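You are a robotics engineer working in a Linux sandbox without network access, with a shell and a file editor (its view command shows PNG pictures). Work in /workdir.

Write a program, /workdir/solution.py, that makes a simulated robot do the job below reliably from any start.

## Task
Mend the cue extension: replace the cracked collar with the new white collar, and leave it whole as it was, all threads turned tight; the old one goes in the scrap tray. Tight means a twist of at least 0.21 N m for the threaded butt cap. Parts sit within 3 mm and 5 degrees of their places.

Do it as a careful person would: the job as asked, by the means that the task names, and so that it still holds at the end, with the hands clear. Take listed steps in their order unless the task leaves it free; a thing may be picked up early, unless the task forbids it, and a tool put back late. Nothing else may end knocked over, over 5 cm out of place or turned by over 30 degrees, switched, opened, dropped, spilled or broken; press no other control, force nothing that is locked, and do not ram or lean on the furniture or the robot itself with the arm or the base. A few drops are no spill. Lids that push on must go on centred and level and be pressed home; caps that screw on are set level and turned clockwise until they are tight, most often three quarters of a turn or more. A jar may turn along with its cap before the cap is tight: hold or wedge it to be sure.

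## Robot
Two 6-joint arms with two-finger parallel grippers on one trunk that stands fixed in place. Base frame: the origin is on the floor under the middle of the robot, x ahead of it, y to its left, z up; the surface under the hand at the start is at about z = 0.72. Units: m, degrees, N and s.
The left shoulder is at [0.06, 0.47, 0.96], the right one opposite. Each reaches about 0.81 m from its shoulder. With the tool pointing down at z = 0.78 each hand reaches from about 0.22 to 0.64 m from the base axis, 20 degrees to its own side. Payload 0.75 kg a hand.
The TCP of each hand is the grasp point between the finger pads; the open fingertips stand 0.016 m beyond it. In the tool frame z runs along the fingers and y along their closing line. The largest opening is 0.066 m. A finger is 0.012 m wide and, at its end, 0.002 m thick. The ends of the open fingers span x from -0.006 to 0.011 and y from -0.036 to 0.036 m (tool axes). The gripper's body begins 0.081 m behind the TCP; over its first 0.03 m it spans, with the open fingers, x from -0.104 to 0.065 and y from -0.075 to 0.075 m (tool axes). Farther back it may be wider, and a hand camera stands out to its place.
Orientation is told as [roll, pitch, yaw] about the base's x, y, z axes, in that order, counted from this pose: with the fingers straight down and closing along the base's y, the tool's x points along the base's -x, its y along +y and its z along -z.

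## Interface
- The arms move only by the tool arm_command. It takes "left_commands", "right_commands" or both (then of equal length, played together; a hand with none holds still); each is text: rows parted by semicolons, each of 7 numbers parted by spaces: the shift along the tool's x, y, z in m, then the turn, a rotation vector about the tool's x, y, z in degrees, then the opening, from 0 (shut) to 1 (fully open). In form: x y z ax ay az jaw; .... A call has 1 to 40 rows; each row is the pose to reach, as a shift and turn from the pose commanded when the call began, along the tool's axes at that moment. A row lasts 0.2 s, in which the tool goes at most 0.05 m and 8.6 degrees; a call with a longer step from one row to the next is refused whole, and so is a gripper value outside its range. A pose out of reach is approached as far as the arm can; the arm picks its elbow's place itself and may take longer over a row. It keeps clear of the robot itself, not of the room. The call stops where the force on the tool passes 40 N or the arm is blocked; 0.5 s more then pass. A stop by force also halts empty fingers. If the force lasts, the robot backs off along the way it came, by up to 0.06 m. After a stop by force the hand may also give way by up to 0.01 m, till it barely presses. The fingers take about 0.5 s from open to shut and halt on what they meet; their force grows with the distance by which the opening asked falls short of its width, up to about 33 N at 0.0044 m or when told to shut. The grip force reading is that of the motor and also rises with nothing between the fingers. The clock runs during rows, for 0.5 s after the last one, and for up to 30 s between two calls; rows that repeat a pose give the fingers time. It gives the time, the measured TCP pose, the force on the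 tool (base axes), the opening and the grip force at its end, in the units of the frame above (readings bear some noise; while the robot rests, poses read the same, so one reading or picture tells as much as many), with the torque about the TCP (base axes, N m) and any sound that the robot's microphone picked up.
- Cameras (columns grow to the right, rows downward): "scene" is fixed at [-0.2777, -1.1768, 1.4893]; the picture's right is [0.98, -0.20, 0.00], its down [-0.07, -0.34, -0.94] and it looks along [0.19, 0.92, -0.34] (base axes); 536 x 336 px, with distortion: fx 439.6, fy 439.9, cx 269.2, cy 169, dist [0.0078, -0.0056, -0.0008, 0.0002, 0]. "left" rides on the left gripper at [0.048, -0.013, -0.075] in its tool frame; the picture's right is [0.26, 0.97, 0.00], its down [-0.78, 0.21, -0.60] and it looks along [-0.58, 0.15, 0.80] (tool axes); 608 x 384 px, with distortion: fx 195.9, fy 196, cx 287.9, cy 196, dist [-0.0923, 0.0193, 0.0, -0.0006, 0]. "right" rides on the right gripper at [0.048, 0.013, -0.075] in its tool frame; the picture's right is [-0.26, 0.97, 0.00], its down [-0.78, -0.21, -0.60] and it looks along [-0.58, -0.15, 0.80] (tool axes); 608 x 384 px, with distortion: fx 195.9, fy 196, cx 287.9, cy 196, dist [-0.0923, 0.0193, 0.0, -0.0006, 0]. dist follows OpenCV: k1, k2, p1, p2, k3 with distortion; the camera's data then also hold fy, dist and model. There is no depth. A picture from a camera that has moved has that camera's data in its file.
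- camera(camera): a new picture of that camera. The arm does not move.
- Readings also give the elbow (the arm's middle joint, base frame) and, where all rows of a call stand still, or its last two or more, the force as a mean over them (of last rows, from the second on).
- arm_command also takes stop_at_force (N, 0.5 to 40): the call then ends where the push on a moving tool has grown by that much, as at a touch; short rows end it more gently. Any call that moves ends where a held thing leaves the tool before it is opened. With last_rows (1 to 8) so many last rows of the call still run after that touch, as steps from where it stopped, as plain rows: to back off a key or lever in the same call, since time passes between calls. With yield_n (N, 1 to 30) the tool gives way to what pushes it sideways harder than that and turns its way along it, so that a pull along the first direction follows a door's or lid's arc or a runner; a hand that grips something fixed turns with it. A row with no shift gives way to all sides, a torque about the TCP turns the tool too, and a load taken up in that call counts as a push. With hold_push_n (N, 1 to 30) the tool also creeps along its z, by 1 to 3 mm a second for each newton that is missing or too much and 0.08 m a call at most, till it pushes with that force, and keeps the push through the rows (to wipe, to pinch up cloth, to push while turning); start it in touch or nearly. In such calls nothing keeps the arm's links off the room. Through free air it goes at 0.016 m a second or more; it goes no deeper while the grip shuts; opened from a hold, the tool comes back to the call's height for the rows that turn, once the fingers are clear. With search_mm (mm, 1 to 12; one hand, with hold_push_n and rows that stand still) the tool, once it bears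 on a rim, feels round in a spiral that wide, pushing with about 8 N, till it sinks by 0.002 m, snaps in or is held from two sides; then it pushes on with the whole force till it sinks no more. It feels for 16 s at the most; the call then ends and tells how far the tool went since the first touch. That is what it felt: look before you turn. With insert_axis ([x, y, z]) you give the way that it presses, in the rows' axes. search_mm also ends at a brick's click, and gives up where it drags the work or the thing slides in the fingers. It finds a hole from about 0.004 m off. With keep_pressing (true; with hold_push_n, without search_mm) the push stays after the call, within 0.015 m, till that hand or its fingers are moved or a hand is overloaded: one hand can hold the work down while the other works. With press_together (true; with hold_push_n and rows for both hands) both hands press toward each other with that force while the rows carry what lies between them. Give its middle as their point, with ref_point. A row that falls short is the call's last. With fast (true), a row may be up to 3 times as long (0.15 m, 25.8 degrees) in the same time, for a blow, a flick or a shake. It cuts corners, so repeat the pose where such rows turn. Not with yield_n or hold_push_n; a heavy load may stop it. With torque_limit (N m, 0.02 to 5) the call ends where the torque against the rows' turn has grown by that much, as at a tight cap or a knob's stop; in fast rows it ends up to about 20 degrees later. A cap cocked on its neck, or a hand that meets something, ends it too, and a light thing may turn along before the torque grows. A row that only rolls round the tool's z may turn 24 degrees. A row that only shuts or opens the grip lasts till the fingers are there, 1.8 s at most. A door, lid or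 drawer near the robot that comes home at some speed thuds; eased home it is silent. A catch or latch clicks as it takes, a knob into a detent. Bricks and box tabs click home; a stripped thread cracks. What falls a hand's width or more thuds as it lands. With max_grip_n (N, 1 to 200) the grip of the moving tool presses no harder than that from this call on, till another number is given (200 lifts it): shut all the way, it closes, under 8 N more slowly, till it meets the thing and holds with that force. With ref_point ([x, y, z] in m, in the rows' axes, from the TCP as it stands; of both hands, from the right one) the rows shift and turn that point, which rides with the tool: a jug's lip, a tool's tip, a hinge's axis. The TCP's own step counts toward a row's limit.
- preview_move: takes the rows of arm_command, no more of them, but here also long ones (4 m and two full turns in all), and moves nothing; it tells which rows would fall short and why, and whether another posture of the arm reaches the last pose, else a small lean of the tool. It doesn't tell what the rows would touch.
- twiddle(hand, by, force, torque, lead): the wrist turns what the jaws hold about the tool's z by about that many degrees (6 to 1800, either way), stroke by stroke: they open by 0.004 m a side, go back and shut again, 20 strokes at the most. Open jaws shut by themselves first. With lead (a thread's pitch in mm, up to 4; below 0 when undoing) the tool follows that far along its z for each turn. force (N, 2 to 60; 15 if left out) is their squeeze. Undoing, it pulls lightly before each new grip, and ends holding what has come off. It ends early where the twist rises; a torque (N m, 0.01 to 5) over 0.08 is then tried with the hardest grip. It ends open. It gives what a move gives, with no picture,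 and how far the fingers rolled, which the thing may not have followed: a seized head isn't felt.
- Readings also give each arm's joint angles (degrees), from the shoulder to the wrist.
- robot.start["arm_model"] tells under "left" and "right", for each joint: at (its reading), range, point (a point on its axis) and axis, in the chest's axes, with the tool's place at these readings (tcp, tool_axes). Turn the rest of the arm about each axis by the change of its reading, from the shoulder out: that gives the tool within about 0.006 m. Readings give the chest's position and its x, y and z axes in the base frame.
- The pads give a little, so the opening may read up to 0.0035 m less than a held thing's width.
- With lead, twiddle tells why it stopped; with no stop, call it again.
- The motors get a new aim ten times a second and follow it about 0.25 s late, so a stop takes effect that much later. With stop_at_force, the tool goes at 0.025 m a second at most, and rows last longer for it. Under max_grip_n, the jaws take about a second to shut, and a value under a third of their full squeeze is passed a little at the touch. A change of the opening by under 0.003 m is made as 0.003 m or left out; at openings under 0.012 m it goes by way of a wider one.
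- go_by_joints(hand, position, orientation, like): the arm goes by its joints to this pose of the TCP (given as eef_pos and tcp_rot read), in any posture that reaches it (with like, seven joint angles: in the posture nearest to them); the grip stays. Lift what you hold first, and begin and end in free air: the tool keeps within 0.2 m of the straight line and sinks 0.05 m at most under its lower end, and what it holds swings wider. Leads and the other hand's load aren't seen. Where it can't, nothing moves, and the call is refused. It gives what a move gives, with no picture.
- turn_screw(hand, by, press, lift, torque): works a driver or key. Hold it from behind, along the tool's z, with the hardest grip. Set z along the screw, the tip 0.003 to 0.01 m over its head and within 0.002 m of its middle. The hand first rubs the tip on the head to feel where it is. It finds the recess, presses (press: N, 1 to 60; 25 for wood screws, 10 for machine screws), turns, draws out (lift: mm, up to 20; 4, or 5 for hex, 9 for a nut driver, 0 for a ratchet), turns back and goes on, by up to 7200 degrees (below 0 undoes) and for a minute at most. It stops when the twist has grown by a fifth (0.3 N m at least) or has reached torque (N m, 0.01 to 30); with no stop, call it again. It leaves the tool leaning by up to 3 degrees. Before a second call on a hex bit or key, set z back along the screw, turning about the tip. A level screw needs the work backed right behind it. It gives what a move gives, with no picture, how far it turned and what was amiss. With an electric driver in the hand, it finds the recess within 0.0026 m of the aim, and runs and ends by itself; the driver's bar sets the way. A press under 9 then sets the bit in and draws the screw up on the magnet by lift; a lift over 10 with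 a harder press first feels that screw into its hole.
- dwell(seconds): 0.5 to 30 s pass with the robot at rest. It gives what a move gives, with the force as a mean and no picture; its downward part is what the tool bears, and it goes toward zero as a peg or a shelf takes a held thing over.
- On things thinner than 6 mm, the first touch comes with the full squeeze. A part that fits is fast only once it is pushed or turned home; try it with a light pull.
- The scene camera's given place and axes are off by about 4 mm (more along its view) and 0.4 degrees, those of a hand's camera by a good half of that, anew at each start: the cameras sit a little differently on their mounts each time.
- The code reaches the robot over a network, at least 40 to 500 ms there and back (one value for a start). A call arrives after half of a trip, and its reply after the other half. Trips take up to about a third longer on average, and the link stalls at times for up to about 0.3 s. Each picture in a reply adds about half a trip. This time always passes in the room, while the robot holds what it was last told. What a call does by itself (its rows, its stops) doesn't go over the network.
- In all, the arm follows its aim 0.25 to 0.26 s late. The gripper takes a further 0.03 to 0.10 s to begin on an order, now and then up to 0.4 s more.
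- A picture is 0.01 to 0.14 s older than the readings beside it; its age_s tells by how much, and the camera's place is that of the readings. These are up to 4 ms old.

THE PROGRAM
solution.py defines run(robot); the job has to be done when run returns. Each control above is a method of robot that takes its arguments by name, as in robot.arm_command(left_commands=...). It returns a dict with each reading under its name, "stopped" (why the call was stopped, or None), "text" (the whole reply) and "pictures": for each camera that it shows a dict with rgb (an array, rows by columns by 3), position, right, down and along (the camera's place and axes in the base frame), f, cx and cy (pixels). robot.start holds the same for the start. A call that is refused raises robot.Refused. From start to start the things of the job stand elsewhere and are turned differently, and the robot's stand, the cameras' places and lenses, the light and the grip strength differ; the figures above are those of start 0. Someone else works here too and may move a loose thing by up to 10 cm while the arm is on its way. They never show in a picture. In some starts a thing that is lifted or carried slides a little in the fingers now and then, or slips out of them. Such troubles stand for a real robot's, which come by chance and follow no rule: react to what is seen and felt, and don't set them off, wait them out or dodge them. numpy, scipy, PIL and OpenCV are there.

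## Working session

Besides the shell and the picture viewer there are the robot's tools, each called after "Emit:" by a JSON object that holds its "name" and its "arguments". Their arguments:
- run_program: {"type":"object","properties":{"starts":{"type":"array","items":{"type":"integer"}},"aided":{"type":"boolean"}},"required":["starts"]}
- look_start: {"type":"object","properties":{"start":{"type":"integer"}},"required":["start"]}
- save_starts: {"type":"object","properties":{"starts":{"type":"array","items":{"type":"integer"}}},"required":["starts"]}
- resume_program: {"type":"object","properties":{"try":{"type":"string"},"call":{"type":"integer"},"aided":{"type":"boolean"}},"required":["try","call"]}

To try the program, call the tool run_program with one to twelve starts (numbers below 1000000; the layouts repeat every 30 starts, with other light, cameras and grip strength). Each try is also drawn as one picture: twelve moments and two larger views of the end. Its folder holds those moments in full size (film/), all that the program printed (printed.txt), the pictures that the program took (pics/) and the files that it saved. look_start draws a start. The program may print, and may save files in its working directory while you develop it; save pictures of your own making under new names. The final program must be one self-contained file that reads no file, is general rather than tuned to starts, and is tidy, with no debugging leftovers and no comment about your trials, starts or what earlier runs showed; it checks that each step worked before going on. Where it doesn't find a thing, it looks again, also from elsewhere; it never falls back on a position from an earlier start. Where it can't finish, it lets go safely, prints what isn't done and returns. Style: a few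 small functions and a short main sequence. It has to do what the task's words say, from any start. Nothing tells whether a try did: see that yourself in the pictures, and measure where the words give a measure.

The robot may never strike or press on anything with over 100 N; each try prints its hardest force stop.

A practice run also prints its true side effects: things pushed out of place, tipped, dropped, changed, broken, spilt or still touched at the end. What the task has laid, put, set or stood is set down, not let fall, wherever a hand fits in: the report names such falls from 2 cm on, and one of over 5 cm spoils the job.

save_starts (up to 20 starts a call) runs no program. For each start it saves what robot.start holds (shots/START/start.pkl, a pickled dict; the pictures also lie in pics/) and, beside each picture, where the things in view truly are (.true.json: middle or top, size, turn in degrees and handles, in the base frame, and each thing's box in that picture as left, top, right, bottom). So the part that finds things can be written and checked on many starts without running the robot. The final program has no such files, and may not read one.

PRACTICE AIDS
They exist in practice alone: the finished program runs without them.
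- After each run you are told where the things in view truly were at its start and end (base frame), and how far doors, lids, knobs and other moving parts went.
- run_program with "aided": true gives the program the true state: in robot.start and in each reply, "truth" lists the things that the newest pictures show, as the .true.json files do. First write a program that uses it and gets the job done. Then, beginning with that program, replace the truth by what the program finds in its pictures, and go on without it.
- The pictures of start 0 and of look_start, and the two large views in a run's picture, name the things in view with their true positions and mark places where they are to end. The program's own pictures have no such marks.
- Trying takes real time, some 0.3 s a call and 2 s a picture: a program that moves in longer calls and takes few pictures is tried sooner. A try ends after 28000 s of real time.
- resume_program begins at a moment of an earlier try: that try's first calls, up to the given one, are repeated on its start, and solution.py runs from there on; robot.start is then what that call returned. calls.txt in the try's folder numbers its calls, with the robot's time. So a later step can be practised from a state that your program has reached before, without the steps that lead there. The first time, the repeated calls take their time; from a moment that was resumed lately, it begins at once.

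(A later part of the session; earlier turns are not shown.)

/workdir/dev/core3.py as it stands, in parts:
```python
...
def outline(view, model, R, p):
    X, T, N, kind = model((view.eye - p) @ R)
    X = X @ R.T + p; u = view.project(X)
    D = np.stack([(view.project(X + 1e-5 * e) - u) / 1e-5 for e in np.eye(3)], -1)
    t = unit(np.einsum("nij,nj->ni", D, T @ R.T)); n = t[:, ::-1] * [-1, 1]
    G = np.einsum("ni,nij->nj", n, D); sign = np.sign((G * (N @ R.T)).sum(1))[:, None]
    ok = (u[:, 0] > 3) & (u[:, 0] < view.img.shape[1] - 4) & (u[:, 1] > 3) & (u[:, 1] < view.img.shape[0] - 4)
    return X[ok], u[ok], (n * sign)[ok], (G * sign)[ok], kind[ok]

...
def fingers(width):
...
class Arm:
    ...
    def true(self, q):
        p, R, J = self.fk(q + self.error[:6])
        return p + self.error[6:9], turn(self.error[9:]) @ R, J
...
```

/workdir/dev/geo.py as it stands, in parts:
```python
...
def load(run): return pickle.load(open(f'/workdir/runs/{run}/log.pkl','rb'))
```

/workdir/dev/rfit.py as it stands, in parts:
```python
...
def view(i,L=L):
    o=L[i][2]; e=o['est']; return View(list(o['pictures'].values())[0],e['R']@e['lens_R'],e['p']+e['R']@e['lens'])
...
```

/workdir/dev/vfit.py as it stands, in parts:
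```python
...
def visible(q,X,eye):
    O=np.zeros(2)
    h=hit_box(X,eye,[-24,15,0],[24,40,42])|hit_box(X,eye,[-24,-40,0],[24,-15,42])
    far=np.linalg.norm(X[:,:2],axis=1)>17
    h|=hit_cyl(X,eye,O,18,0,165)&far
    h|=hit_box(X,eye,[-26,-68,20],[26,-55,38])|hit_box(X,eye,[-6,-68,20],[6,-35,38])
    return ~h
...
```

View /tmp/m.png

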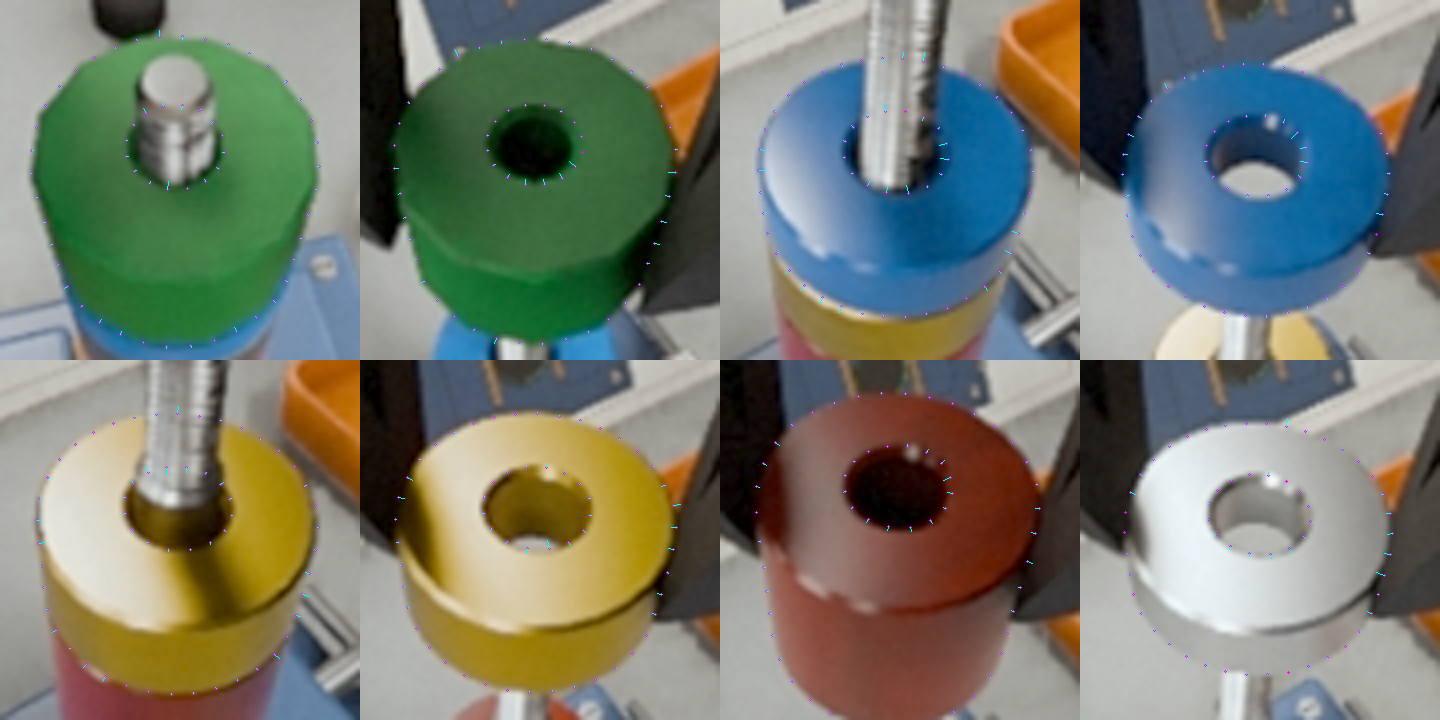

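```bash
mkdir -p /workdir/src; cd /workdir/src; cat > a_vision.py <<'E'
"""Mend the cue extension: strip the rod, scrap the cracked collar, rebuild with the white one.

Lengths are in metres and heights count from the table. The vise is the landmark: each picture
of it corrects the arm's readings, and the parts are found by their rims in the same pictures.
"""
from typing import NamedTuple

import cv2
import numpy as np
from scipy.ndimage import gaussian_filter1d, map_coordinates
from scipy.spatial.transform import Rotation

UP = np.array([0.0, 0.0, 1.0])
FLAT = np.array([1.0, 1.0, 0.0])
LEVEL = np.eye(3)
FINGERS_DOWN = np.diag([-1.0, 1.0, -1.0])
TABLE = 0.72
ROD_TOP = 0.156
CLEAR = 0.175  # fingertips and held parts travel at this height
PLATE_HALF = np.array([0.04, 0.06])
TRAY_HALF = np.array([0.05, 0.055])
CELL = 0.004
GRID = np.stack(np.meshgrid(np.arange(0.1, 0.8, CELL), np.arange(-0.6, 0.6, CELL), 0.0,
                            indexing="ij"), -1)[:, :, 0]
BLUE, GREEN, RED, YELLOW, BLACK, PALE, CREAM, ORANGE, ANY = range(9)


class Part(NamedTuple):
    name: str
    colour: int
    seat: float  # height of its underside on the rod
    height: float
    bite: float  # the fingertips end this far above its underside
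    leans: tuple = (10, 16)  # leans of the hand, in degrees, that suit it at the rod
    radius: float = 0.0158
    hole: float = 0.006


BUMPER = Part("bumper", BLACK, 0.147, 0.018, 0.003, radius=0.0136, hole=0.0)
CAP = Part("butt cap", GREEN, 0.125, 0.020, 0.004, (0,), radius=0.0155, hole=0.0053)
INLAY = Part("blue ring", BLUE, 0.115, 0.010, 0.003)
WEIGHT = Part("brass weight", YELLOW, 0.101, 0.014, 0.004)
SLEEVE = Part("red sleeve", RED, 0.073, 0.028, 0.014)
TRIM = Part("silver ring", PALE, 0.063, 0.010, 0.003)
OLD_COLLAR = Part("cracked collar", CREAM, 0.045, 0.018, 0.008, (22, 28, 34))
NEW_COLLAR = Part("white collar", PALE, 0.045, 0.018, 0.011)
UPPER_PARTS = (BUMPER, CAP, INLAY, WEIGHT, SLEEVE, TRIM)


class Mishap(Exception):
    """A step went wrong and may be tried again."""


class GiveUp(Exception):
    """The job cannot be finished."""


def turn(vector):
    return Rotation.from_rotvec(vector).as_matrix()


def turn_of(R):
    return Rotation.from_matrix(R).as_rotvec()


def unit(v):
    return v / np.linalg.norm(v, axis=-1, keepdims=True)


def apart(a, b):
    """Distance as seen from above."""
    return np.linalg.norm((a - b)[..., :2], axis=-1)


def bearing(v):
    return np.degrees(np.arctan2(v[1], v[0]))


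def spokes(degrees):
    a = np.radians(degrees)
    return np.stack([np.cos(a), np.sin(a), 0 * a], -1)


def hand_axes(yaw, lean=0.0):
    """Tool axes with the fingers leaning from straight down toward the bearing yaw."""
    return turn(UP * np.radians(yaw)) @ turn([0, -np.radians(lean), 0]) @ FINGERS_DOWN


# ---------------------------------------------------------------- pictures

class View:
    """A picture, balanced so that the table is grey at 1, with the camera's axes and place."""

    def __init__(self, picture, R, eye):
        self.picture, self.R, self.eye = picture, R, eye
        rgb = picture["rgb"].astype("f4")
        pixels = rgb[::4, ::4].reshape(-1, 3)
        light = pixels.mean(1)
        grey = pixels[(light > 90) & (np.ptp(pixels, axis=1) < 0.3 * light)]
        self.image = rgb / (np.median(grey, 0) if len(grey) > 300 else np.float32(160))
        h, s, v = cv2.split(cv2.cvtColor(self.image, cv2.COLOR_RGB2HSV))
        self.colours = np.stack([
            (h > 190) & (h < 250) & (s > 0.22) & (v > 0.15),
            (h > 100) & (h < 170) & (s > 0.35) & (v > 0.12),
            ((h < 16) | (h > 320)) & (s > 0.3) & (v > 0.2),
            (h > 28) & (h < 60) & (s > 0.4) & (v > 0.25),
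            v < 0.33,
            (s < 0.14) & (v > 0.55),
            (h > 25) & (h < 60) & (s > 0.13) & (s < 0.5) & (v > 0.4),
            (h > 12) & (h < 33) & (s > 0.6) & (v > 0.4)], -1).astype("f4")
        soft = np.sqrt(cv2.GaussianBlur(self.image, (0, 0), 0.8))
        dv, du = np.gradient(soft, axis=(0, 1))
        self.slopes = np.stack([du * du, du * dv, dv * dv], -1).sum(2)

    def project(self, X):
        Y = (X - self.eye) @ self.R
        depth = np.maximum(Y[..., 2], 1e-6)
        x, y = np.clip(Y[..., 0] / depth, -3, 3), np.clip(Y[..., 1] / depth, -3, 3)
        k1, k2, p1, p2, k3 = self.picture["dist"]
        r2 = x * x + y * y
        gain = 1 + r2 * (k1 + r2 * (k2 + r2 * k3))
        u = x * gain + 2 * p1 * x * y + p2 * (r2 + 2 * x * x)
        v = y * gain + p1 * (r2 + 2 * y * y) + 2 * p2 * x * y
        return np.stack([self.picture["f"] * u + self.picture["cx"],
                         self.picture["fy"] * v + self.picture["cy"]], -1)

    def sample(self, layer, pixels):
        """A layer's values at these pixels; 0 outside the picture."""
        index = np.clip(np.rint(pixels), -1, layer.shape[1::-1]).astype(int) + 1
        border = [(1, 1), (1, 1)] + [(0, 0)] * (layer.ndim - 2)
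        return np.pad(layer, border)[index[..., 1], index[..., 0]]

    def plane(self, height):
        """The points of a level plane, about one for each pixel."""
        x, y = np.meshgrid(np.arange(-1.7, 1.8, 0.005), np.arange(-1.1, 1.1, 0.005))
        rays = np.stack([x.ravel(), y.ravel(), np.ones(x.size)], 1) @ self.R.T
        rays = rays[unit(rays)[:, 2] < -0.45]
        return self.eye + rays * ((height - self.eye[2]) / rays[:, 2:])

    def edges(self, pixels, normals, colour, reach):
        """Offset and weight of the edge along each normal where that colour ends."""
        steps = np.arange(-reach - 2, reach + 2.01, 0.5)
        profile = 0
        for aside in (-0.7, 0.7, 0):
            start = pixels + aside * normals[:, ::-1] * [-1, 1]
            line = (start[:, None] + steps[:, None] * normals[:, None]).astype("f4")
            profile = profile + cv2.remap(self.image, line, None, cv2.INTER_CUBIC) / 3
        layer = np.broadcast_to(colour[:, None], line.shape[:2])
        share = map_coordinates(self.colours, [line[..., 1], line[..., 0], layer], order=1)
        ends = np.where(colour[:, None] == ANY, 1, np.clip(share[:, 1:-7] - share[:, 7:-1], 0, 1))
        slope = 2 * np.linalg.norm(gaussian_filter1d(profile, 1.0, axis=1, order=1), axis=2)
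        middle = slope[:, 4:-4]
        score = middle * ends * (middle >= slope[:, 3:-5]) * (middle >= slope[:, 5:-3])
        best = score.argmax(1) + 4
        a, b, c = (slope[np.arange(len(best)), best + k] for k in (-1, 0, 1))
        offset = steps[best] + 0.25 * (a - c) / np.minimum(a - 2 * b + c, -1e-6)
        return offset, np.clip(score.max(1) / 0.08, 0, 1) ** 2

    def likeness(self, part, places, R=LEVEL):
        """From 0 to 1, how well the part's colour and rims are seen at each of these places."""
        toward = unit(((self.eye - places) @ R) * FLAT)[:, None]

        def arc(which, radius, z, degrees):
            s = spokes(degrees)
            out = s[:, :1] * toward[which] + s[:, 1:2] * np.cross(UP, toward[which])
            return self.project(places[which, None] + (radius * out + z * UP) @ R.T)

        top = part.height - (0.0004 if part.hole else 0.005)
        faces = [arc(slice(None), 0.0105, top, np.arange(30, 360, 60)),
                 arc(slice(None), part.radius, part.height / 2, np.array([-40, 0, 40]))]
        tint = self.sample(self.colours[..., part.colour], np.hstack(faces)).mean(1)
        kept = tint > 0.2
        rims = [arc(kept, part.radius - 0.0003, top, np.linspace(80, 280, 11)),
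                arc(kept, part.radius - 0.0003, 0.0004, np.linspace(-80, 80, 7))]
        if part.hole:
            rims.append(arc(kept, part.hole, top, np.linspace(-45, 360, 10)))
        a, b = np.moveaxis(unit(np.hstack([r[:, 2:] - r[:, :-2] for r in rims]) + 1e-9), -1, 0)
        slopes = self.sample(self.slopes, np.hstack([r[:, 1:-1] for r in rims]))
        across, along = (np.sqrt(np.abs((slopes * np.stack(w, -1)).sum(-1)))
                         for w in ([b * b, -2 * a * b, a * a], [a * a, 2 * a * b, b * b]))
        score = np.zeros(len(places))
        score[kept] = np.clip((across - 1.5 * along) / 0.025, 0, 1).mean(1)
        return score * np.minimum(tint / 0.4, 1)

    def boxes(self, colour, half, height):
        """Poses of the upright rectangles of that colour and size, the likeliest first."""
        seen = self.sample(np.dstack([self.colours[..., colour], 1 - self.colours[..., BLACK]]),
                           self.project(GRID + height * UP))
        evidence = (2 * seen[..., 0] - 1) * seen[..., 1]
        patch = GRID[:51, :51] - GRID[25, 25]
        turns = [turn(UP * np.radians(yaw)) for yaw in range(-90, 90, 6)]
        scores = []
        for R in turns:
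            margin = (np.abs(patch @ R)[..., :2] - half).max(-1)
            inside, around = margin < 0, (margin > 0.004) & (margin < 0.02)
            scores.append(cv2.filter2D(evidence, -1, inside / inside.sum() - around / around.sum()))
        scores, found = np.array(scores), []
        while scores.max() > 0.75 and len(found) < 4:
            k, i, j = np.unravel_index(scores.argmax(), scores.shape)
            found.append((turns[k], GRID[i, j]))
            scores[:, apart(GRID, GRID[i, j]) < 0.04] = 0
        return found

    def room(self):
        """For each cell of the grid, the radius of the bare table that is seen round it."""
        smooth = np.sqrt(self.slopes[..., 0] + self.slopes[..., 2]) < 0.02
        bare = (self.colours[..., PALE] > 0) & smooth & (self.image.mean(2) < 1.3)
        bare = cv2.erode(cv2.medianBlur(bare.astype("u1"), 3), np.ones((3, 3), "u1"))
        return CELL * cv2.distanceTransform(self.sample(bare, self.project(GRID)), cv2.DIST_L2, 5)

    def fit(self, shape, R, p, shift, tilt, reaches=(8, 8, 6, 4, 3, 2, 2, 2)):
        """Pull a shape's outline onto the edges: pose, share of the outline met, information."""
        prior = np.diag(1 / np.repeat([shift, np.radians(tilt)], 3) ** 2)
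        moved = np.zeros(6)
        for reach in reaches:
            X, tangent, outward, colour = shape((self.eye - p) @ R)
            X = X @ R.T + p
            pixels = self.project(X)
            shown = ((pixels > 3) & (pixels < np.array(self.image.shape[1::-1]) - 4)).all(1)
            if shown.sum() < 15:
                return R, p, 0.0, None
            D = np.stack([(self.project(X + 1e-5 * e) - pixels) / 1e-5 for e in LEVEL], -1)
            normal = unit(np.einsum("nij,nj->ni", D, tangent @ R.T) + 1e-9)[:, ::-1] * [-1, 1]
            normal *= np.sign(np.einsum("ni,nij,nj->n", normal, D, outward @ R.T))[:, None]
            G = np.einsum("ni,nij->nj", normal, D)
            J = np.hstack([G, np.cross(X - p, G)])[shown]
            offset, weight = self.edges(pixels[shown], normal[shown], colour[shown], reach)
            met = (weight > 0.1) & (np.abs(offset) < 1)
            weight = weight / (1 + (4 * offset / reach) ** 2) / (0.2 * reach) ** 2
            information = J.T @ (weight[:, None] * J)
            step = np.linalg.solve(information + prior, J.T @ (weight * offset) - prior @ moved)
            moved += step
            p, R = p + step[:3], turn(step[3:]) @ R
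        return R, p, met.sum() / max(len(met), 0.7 * len(X)), information


# ---------------------------------------------------------------- shapes
# A shape maps the eye's place to outline points, their tangents, outward ways and colours.

def gather(strokes):
    """Join strokes of (points, tangent, outward, visible, colour), keeping what is visible."""
    columns = zip(*[(X, X * 0 + T, X * 0 + N, np.broadcast_to(seen, len(X)), np.full(len(X), c))
                    for X, T, N, seen, c in strokes])
    X, T, N, seen, colour = (np.concatenate(column) for column in columns)
    return X[seen], T[seen], N[seen], colour[seen]


def hole_rim(centre, radius, colour, count):
    out = spokes(np.arange(count) * 360 / count)
    return centre + radius * out, np.cross(UP, out), -out, True, colour


def hidden(X, eye, top):
    """Which points lie behind the vise's jaws or behind the stack."""
    ray = eye - X
    a, b = ([-0.024, -0.04, 0] - X) / ray, ([0.024, 0.04, 0.042] - X) / ray
    by_jaws = np.maximum(a, b).min(1) > np.maximum(np.minimum(a, b).max(1), 0.008)
    nearest = -(X * ray)[:, :2].sum(1) / (ray[:, :2] ** 2).sum(1)
    nearest = np.clip(nearest, 0, (top - X[:, 2]) / ray[:, 2])
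    return by_jaws | (apart(X, -nearest[:, None] * ray) < 0.018)


def vise_shape(stack):
    """The vise's plate and screws, and the coloured parts among those of the stack."""
    def shape(eye):
        half, strokes = PLATE_HALF - 0.0001, []
        for a, b in ((0, 1), (1, 0)):
            for sign in (-1, 1):
                out, along = sign * LEVEL[b], LEVEL[a]
                facing = eye @ out > half[b]
                X = out * half[b] + np.outer(np.linspace(-0.84, 0.84, 14) * half[a], along)
                X[:, 2] = 0.0005 if facing else 0.00825
                strokes.append((X, along, out + (-UP if facing else UP), True, BLUE))
                screw = np.array([0.0299 * sign, 0.0499 * (2 * a - 1), 0.0116])
                strokes.append(hole_rim(screw, 0.00345, BLUE, 8))
        top = max([part.seat + part.height for part in stack], default=0.063)
        strokes = [(X, T, N, ~hidden(X, eye, top), c) for X, T, N, _, c in strokes]
        out, distance = spokes(np.arange(0, 360, 15)), np.hypot(*eye[:2])
        for part in set(stack) & {BUMPER, CAP, INLAY, WEIGHT, SLEEVE}:
            r, ring, colour = part.radius, part.radius * out + part.seat * UP, part.colour
            front = out @ eye > r + 0.003
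            if part is BUMPER:
                strokes.append((ring + 0.012 * UP, np.cross(UP, out), out, ~front, colour))
                continue
            strokes.append((ring, np.cross(UP, out), -UP, front, colour))
            spread = np.degrees(np.arccos(min(r / distance, 1)))
            heights = np.outer(part.seat + np.linspace(0.25, 0.75, 4) * part.height, UP)
            for side in spokes(bearing(eye) + np.array([-spread, spread])):
                strokes.append((r * side + heights, UP, side, distance > 1.3 * r, colour))
        return gather(strokes)
    return shape


def part_shape(part):
    """A part's silhouette and the rim of its hole; the origin is under its middle."""
    r, h, bevel = part.radius, part.height, 0.0003 if part is CAP else 0.0008
    crown = [(r, h - bevel), (r - bevel, h)]
    if part is BUMPER:
        crown = [(r, 0.011), (0.0125, 0.014), (0.0095, 0.0165), (0.005, h)]
    X = np.vstack([radius * spokes(np.arange(0, 360, 6)) + z * UP
                   for radius, z in [(r - bevel, 0), (r, bevel), *crown]])

    def shape(eye):
        Y = (X - eye) @ np.linalg.svd([h / 2 * UP - eye])[2].T
        flat = 1000 * Y[:, 1:] / Y[:, :1]
        hull = cv2.convexHull(flat.astype("f4"), returnPoints=False)[:, 0]
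        hull = np.r_[hull, hull[0]]
        length = np.r_[0, np.cumsum(np.linalg.norm(np.diff(flat[hull], axis=0), axis=1))]
        marks = np.arange(40) / 40 * length[-1]
        k = np.searchsorted(length, marks, "right") - 1
        tangent = X[hull[k + 1]] - X[hull[k]]
        points = X[hull[k]] + tangent * ((marks - length[k]) / np.diff(length)[k])[:, None]
        strokes = [(points, tangent, points - h / 2 * UP, True, ANY)]
        return gather(strokes + [hole_rim(h * UP, part.hole, ANY, 16)] * (part.hole > 0))
    return shape


def finger_shape(width):
    """The ends of the open fingers, in the tool's axes."""
    outer, outer_way = np.array([[8.63, 2.66, 16], [4.08, 8.47, -20]]) / 1000
    inner, inner_way = np.array([[-0.9, -0.15, 16], [-7.33, 2.05, -20]]) / 1000
    up, across = np.linspace(0.1, 1, 8)[:, None], np.linspace(0.2, 0.8, 4)[:, None]
    end = (outer - inner) * LEVEL[0]
    lines = [(outer + up * outer_way, outer_way, [1, 0, 0]),
             (inner + up * inner_way, inner_way, [-1, -1, 0]),
             (inner + across * end, end, [0, -1, 1])]
    return lambda eye: gather([((X + [0, width / 2, 0]) * m, T * m, N * m, True, BLACK)
                               for m in np.array([[1, 1, 1], [1, -1, 1]]) for X, T, N in lines])


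def find_vise(view, stack, near=None):
    """The vise's pose in the view and the fit's information, or None."""
    best, best_share = None, 0.42
    for R, p in view.boxes(BLUE, PLATE_HALF, 0.008):
        if near is None or apart(p, near) < 0.1:
            R, p, _, _ = view.fit(vise_shape(stack), R, p, 0.02, 4, (14, 14, 12, 10, 8, 6))
            R, p, share, information = view.fit(vise_shape(stack), R, p, 0.02, 4)
            if share > best_share and R[2, 2] > np.cos(np.radians(12)) and abs(p[2]) < 0.06:
                best, best_share = (R, p, information), share
    return best


E
cat > b_arm.py <<'E'
# ---------------------------------------------------------------- arms

JOINTS = [0, 1, 3, 4, 5, 6]
PLAY = np.radians([0.10, 0.75, 0.28, 0.12, 0.08, 0.12])  # friction holds each joint this far back
SAG = np.radians([0, -1.1, -0.45, 0, 0, 0])
OPEN = 0.8
ROLL_END = 160


def spreads(joints, shift, tilt):
    """Covariance of the errors in the readings: joint angles, then shift and turn of the tool."""
    return np.diag(np.r_[np.radians(joints), shift, np.radians([tilt] * 3)] ** 2)


class Arm:
    """One arm: its kinematics, what is known of the errors in its readings, and its moves."""

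    def __init__(self, robot, side):
        self.robot, self.side = robot, side
        start = robot.start
        model = start["arm_model"][side]
        chest, origin = np.array(start["chest axes"]).T, start["chest position"] - TABLE * UP
        self.q0 = np.radians(model["at"])[JOINTS]
        self.points = np.array(model["point"])[JOINTS] @ chest.T + origin
        self.axes = unit(np.array(model["axis"])[JOINTS] @ chest.T)
        self.tool = (chest @ model["tcp"] + origin,
                     turn(turn_of(chest @ np.array(model["tool_axes"]).T)))
        self.low, self.high = (np.radians(model["range"])[JOINTS] + np.radians([4, -4])).T
        self.low[2] = np.radians(27)  # keeps the elbow from stretching straight
        self.sign = s = 1 if side == "left" else -1
        self.lens = np.array([0.048, -0.0127 * s, -0.0752])
        self.lens_axes = turn(turn_of(np.array([[0.256 * s, 0.9667, 0],
                                                [-0.7757, 0.2054 * s, -0.5967],
                                                [-0.5768, 0.1527 * s, 0.8024]]).T))
        self.error = self.lasting_error = np.zeros(12)
        self.doubt = spreads([2, 0.5, 0.5, 2, 3, 2], [0.02, 0.02, 0.008], 0.3)
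        self.jaw, self.holding, self.ready = 1.0, False, False
        self.read(start)
        self.aim = self.q

    def kinematics(self, q):
        """Place, axes and Jacobian of the tool as the motors would read them."""
        R, t, axes, points = LEVEL, np.zeros(3), [], []
        for axis, point, r in zip(self.axes, self.points, turn(self.axes * (q - self.q0)[:, None])):
            axes.append(R @ axis)
            points.append(R @ point + t)
            R, t = R @ r, t + R @ (point - r @ point)
        p = R @ self.tool[0] + t
        return p, R @ self.tool[1], np.hstack([np.cross(axes, p - np.array(points)), axes]).T

    def corrected(self, q):
        p, R, J = self.kinematics(q + self.error[:6])
        return p + self.error[6:9], turn(self.error[9:]) @ R, J

    def pose(self):
        return self.corrected(self.q)[:2]

    def solve(self, model, p, R, seed, slop=(0.1, 0.1, 0.1, 0.1, 0.1, 0.5), freedom=1000):
        """Joint angles for a pose, trading its slop (mm, degrees) against leaving the seed."""
        weight = 1 / np.r_[np.array(slop[:3]) / 1000, np.radians(slop[3:])]
        stay, q = np.ones(6) / np.radians(freedom) ** 2, seed
        for _ in range(25):
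            p0, R0, J = model(q)
            J, miss = weight[:, None] * J, weight * np.r_[p - p0, turn_of(R @ R0.T)]
            free = np.ones(6, bool)
            for _ in range(2):
                step = np.linalg.solve((J * free).T @ (J * free) + np.diag(stay + 100),
                                       free * (J.T @ miss + stay * (seed - q)))
                free &= ~((q <= self.low) & (step < 0) | (q >= self.high) & (step > 0))
            step /= max(1, np.abs(step).max() / 0.3)
            q = np.clip(q + step, np.minimum(self.low, q), np.maximum(self.high, q))
            if np.abs(step).max() < 1e-4:
                break
        return q

    def shoulder(self):
        return self.points[1] + self.error[6:9]

    def facing(self, point):
        return bearing(point - self.shoulder())

    def reaches(self, p, R):
        """Whether the pose is in reach with the wrist well bent."""
        upper, fore = 0.306, 0.3
        wrist = p - 0.2 * R[:, 2] - self.shoulder()
        span = np.linalg.norm(wrist)
        if not 0.2 < span < 0.595:
            return False
        drop = np.arccos((span ** 2 + fore ** 2 - upper ** 2) / (2 * span * fore))
        pitch, ahead = np.arcsin(wrist[2] / span) - drop, unit(wrist * FLAT)
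        below = np.sin(pitch) * ahead - np.cos(pitch) * UP
        return R[:, 2] @ below > np.sin(np.radians(10))

    def read(self, reply):
        side = self.side
        R = Rotation.from_euler("xyz", reply[side + "_tcp_rot"], degrees=True).as_matrix()
        self.q = self.solve(self.kinematics, reply[side + "_eef_pos"] - TABLE * UP,
                            R @ FINGERS_DOWN, np.radians(reply[side + "_joint angles"])[JOINTS],
                            (0.15, 0.15, 0.15, 0.06, 0.06, 0.06), 0.1)
        self.width = reply[side + "_gripper_width"]
        self.push = reply[side + "_ft_force"][2]
        self.twist = reply[side + "_wrist_torque"][2]

    def look(self):
        picture = self.robot.camera(camera=self.side)["pictures"][self.side]
        p, R = self.pose()
        return View(picture, R @ self.lens_axes, p + R @ self.lens)

    def find_lens(self):
        """Measure the camera's place on the hand from the open fingertips."""
        p, R = self.pose()
        _, seen, share, _ = self.look().fit(finger_shape(self.width), R, p, 0.004, 0.001,
                                            (12, 12, 8, 6, 4, 3, 2, 2))
        if share > 0.8:
            self.lens = self.lens - R.T @ (seen - p)
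        return share > 0.8

    def correct(self, view, seen, true, information, lasting):
        """Correct the readings and the view by a landmark's seen and true (axes, place)."""
        p, _, J = self.corrected(self.q)
        H = np.hstack([J, np.eye(6)])
        H[:3] += np.cross(LEVEL, p - seen[1]) @ H[3:]
        miss = np.r_[true[1] - seen[1], turn_of(true[0] @ seen[0].T)]
        miss += H @ (self.error - self.lasting_error)
        doubt = self.doubt + spreads([0.05, 0.1, 0.1, 0.2, 0.2, 0.4], [0.001] * 3, 0.05)
        gain = H.T @ np.linalg.inv(H @ doubt @ H.T + np.linalg.inv(information + np.eye(6)))
        self.error = self.lasting_error + doubt @ gain @ miss
        if lasting:
            self.lasting_error = self.lasting_error + self.doubt @ gain @ miss
            self.doubt = self.doubt - self.doubt @ gain @ H @ self.doubt
        p, R = self.pose()
        view.R, view.eye = R @ self.lens_axes, p + R @ self.lens

    def send(self, rows, **options):
        """Play rows; true if the call ended early in the way that its options ask for."""
        text = ";".join(" ".join("%.6f" % v for v in [*row, self.jaw]) for row in rows)
        reply = self.robot.arm_command(**{self.side + "_commands": text}, **options)
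        self.read(reply)
        if reply["stopped"] or "hold_push_n" in options:
            self.aim = self.q
        if self.holding and self.width < 0.02:
            self.holding = False
            raise Mishap("the part is no longer in the fingers")
        if reply["stopped"] and not options:
            raise Mishap(reply["stopped"])
        return bool(reply["stopped"])

    def follow(self, path, pressing=False):
        """Pass through joint angles, leading each joint by its friction and sag."""
        before = last = self.q
        lead, aims = np.clip(self.aim - before, -PLAY, PLAY), [self.aim]
        for q in path:
            turning = np.abs(q - last) > np.radians(0.05)
            lead = np.where(turning, np.sign(q - last) * PLAY, lead)
            last = np.where(turning, q, last)
            step = q + lead - aims[-1]
            speed = self.kinematics(q)[2] @ step
            pieces = int(max(np.linalg.norm(speed[:3]) / 0.042, np.linalg.norm(speed[3:]) / 0.13))
            aims += list(aims[-1] + np.outer(np.arange(1, pieces + 2) / (pieces + 1), step))
        poses = [self.kinematics(aim + SAG)[:2] for aim in aims + aims[-1:]]
        for first in range(0, len(poses) - 1, 40):
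            p0, R0 = poses[first]
            self.send([[*(R0.T @ (p - p0)), *np.degrees(turn_of(R0.T @ R))]
                       for p, R in poses[first + 1:first + 41]])
        moved = np.abs(self.q - before) > np.radians(0.3)
        rest = np.where(moved, lead, np.clip(aims[-1] - self.q, -PLAY, PLAY))
        self.aim = aims[-1] if pressing else self.q + rest

    def move(self, *poses, step=0.03, pressing=False):
        """Go straight through the poses; with pressing, the last may lie beyond a contact."""
        path, (p0, R0) = [self.q], self.pose()
        for p, R in poses:
            w = turn_of(R @ R0.T)
            count = int(max(np.linalg.norm(p - p0) / step, np.linalg.norm(w) / 0.1)) + 1
            for f in np.arange(1, count + 1) / count:
                path.append(self.solve(self.corrected, p0 + f * (p - p0), turn(f * w) @ R0, path[-1]))
            p0, R0 = p, R
        self.follow(path[1:], pressing)

    def settle(self, p, R, across=0.0008, upright=0.0012):
        """Trim until the tool rests at the pose, sparing the sticky shoulder joint."""
        for _ in range(8):
            p0, R0 = self.pose()
            tilt = np.degrees(np.linalg.norm(turn_of(R0 @ R.T)[:2]))
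            if apart(p0, p) < across and abs(p0[2] - p[2]) < upright and tilt < 1:
                return
            if np.linalg.norm(p0 - p) > 0.006:
                self.move((p, R))
            else:
                slop = (0.2, 0.2, 300 * upright, 0.4, 0.4, 2)
                self.follow([self.solve(self.corrected, p, R, self.q, slop, [2, 0.25, 2, 2, 2, 2])])

    def lower_until_touch(self, p, R):
        """Come down on the pose from just above it, step by step, until something bears."""
        self.move((p + 0.008 * UP, R), step=0.015)
        free = self.push
        for depth in np.arange(-0.003, 0.016, 0.004):
            self.move((p - depth * UP, R), step=0.004, pressing=True)
            if self.push > free + 5 or self.pose()[0][2] > p[2] - depth + 0.005:
                return

    def shut(self):
        self.jaw, self.holding = 0.0, True
        self.send([[0] * 6] * 2)

    def open(self):
        """Take any push off the tool, then open the fingers."""
        self.holding = False
        if (np.abs(self.aim - self.q) > 1.01 * PLAY).any():
            self.move(self.pose())
        self.jaw = OPEN
        self.send([[0] * 6] * 2)

    def roll(self, to, step=20, **options):
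        """Roll the wrist to that angle; a rising angle undoes a thread under the hand."""
        angle = np.degrees(self.q[5]) - to
        count = min(int(abs(angle) / step) + 1, 40)
        stopped = self.send([[0] * 5 + [angle * (i + 1) / count] for i in range(count)], **options)
        self.aim = np.r_[self.aim[:5], self.q[5]]
        return stopped


E
python3 - <<'E'
import sys; sys.path.insert(0,'/workdir/dev')
exec(open('/workdir/src/a_vision.py').read()+open('/workdir/src/b_arm.py').read())
import pickle
class Rb: start=pickle.load(open('/workdir/shots/26/start.pkl','rb'))
a=Arm(Rb,'left'); np.set_printoptions(precision=1,suppress=True,linewidth=200)
for lean in (0,10,16,22,28,34,40):
    row=[]
    for d in (.25,.3,.35,.4,.45,.5,.55,.6,.65,.7):
        R=hand_axes(-50,lean); p=a.shoulder()*FLAT+d*spokes(np.array(-50))+.02*UP
        q=a.solve(a.corrected,p,R,a.q); q=a.solve(a.corrected,p,R,q); e=np.linalg.norm(a.corrected(q)[0]-p)
        row.append('%s%4.0f%s'%('*' if a.reaches(p,R) else ' ',np.degrees(q[4]),'!' if e>.001 else ' '))
    print(lean,' '.join(row))
E
```

```text
0 *  19  *  25  *  31  *  38  *  45  *  53  *  63     69!    54!    34!
10     3     10  *  16  *  23  *  30  *  37  *  45  *  57     52!    32!
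16    -7      0      7  *  13  *  20  *  27  *  35  *  45     51!    30!
22   -18    -10     -3      4  *  10  *  18  *  25  *  34  *  46     64!
28   -30    -21    -13     -6      1      8  *  15  *  24  *  34     26!
34   -43    -33    -24    -17     -9     -2      5  *  13  *  23  *  23!
40   -58    -45    -36    -27    -20    -12     -5      3  *  13  *  20!
```

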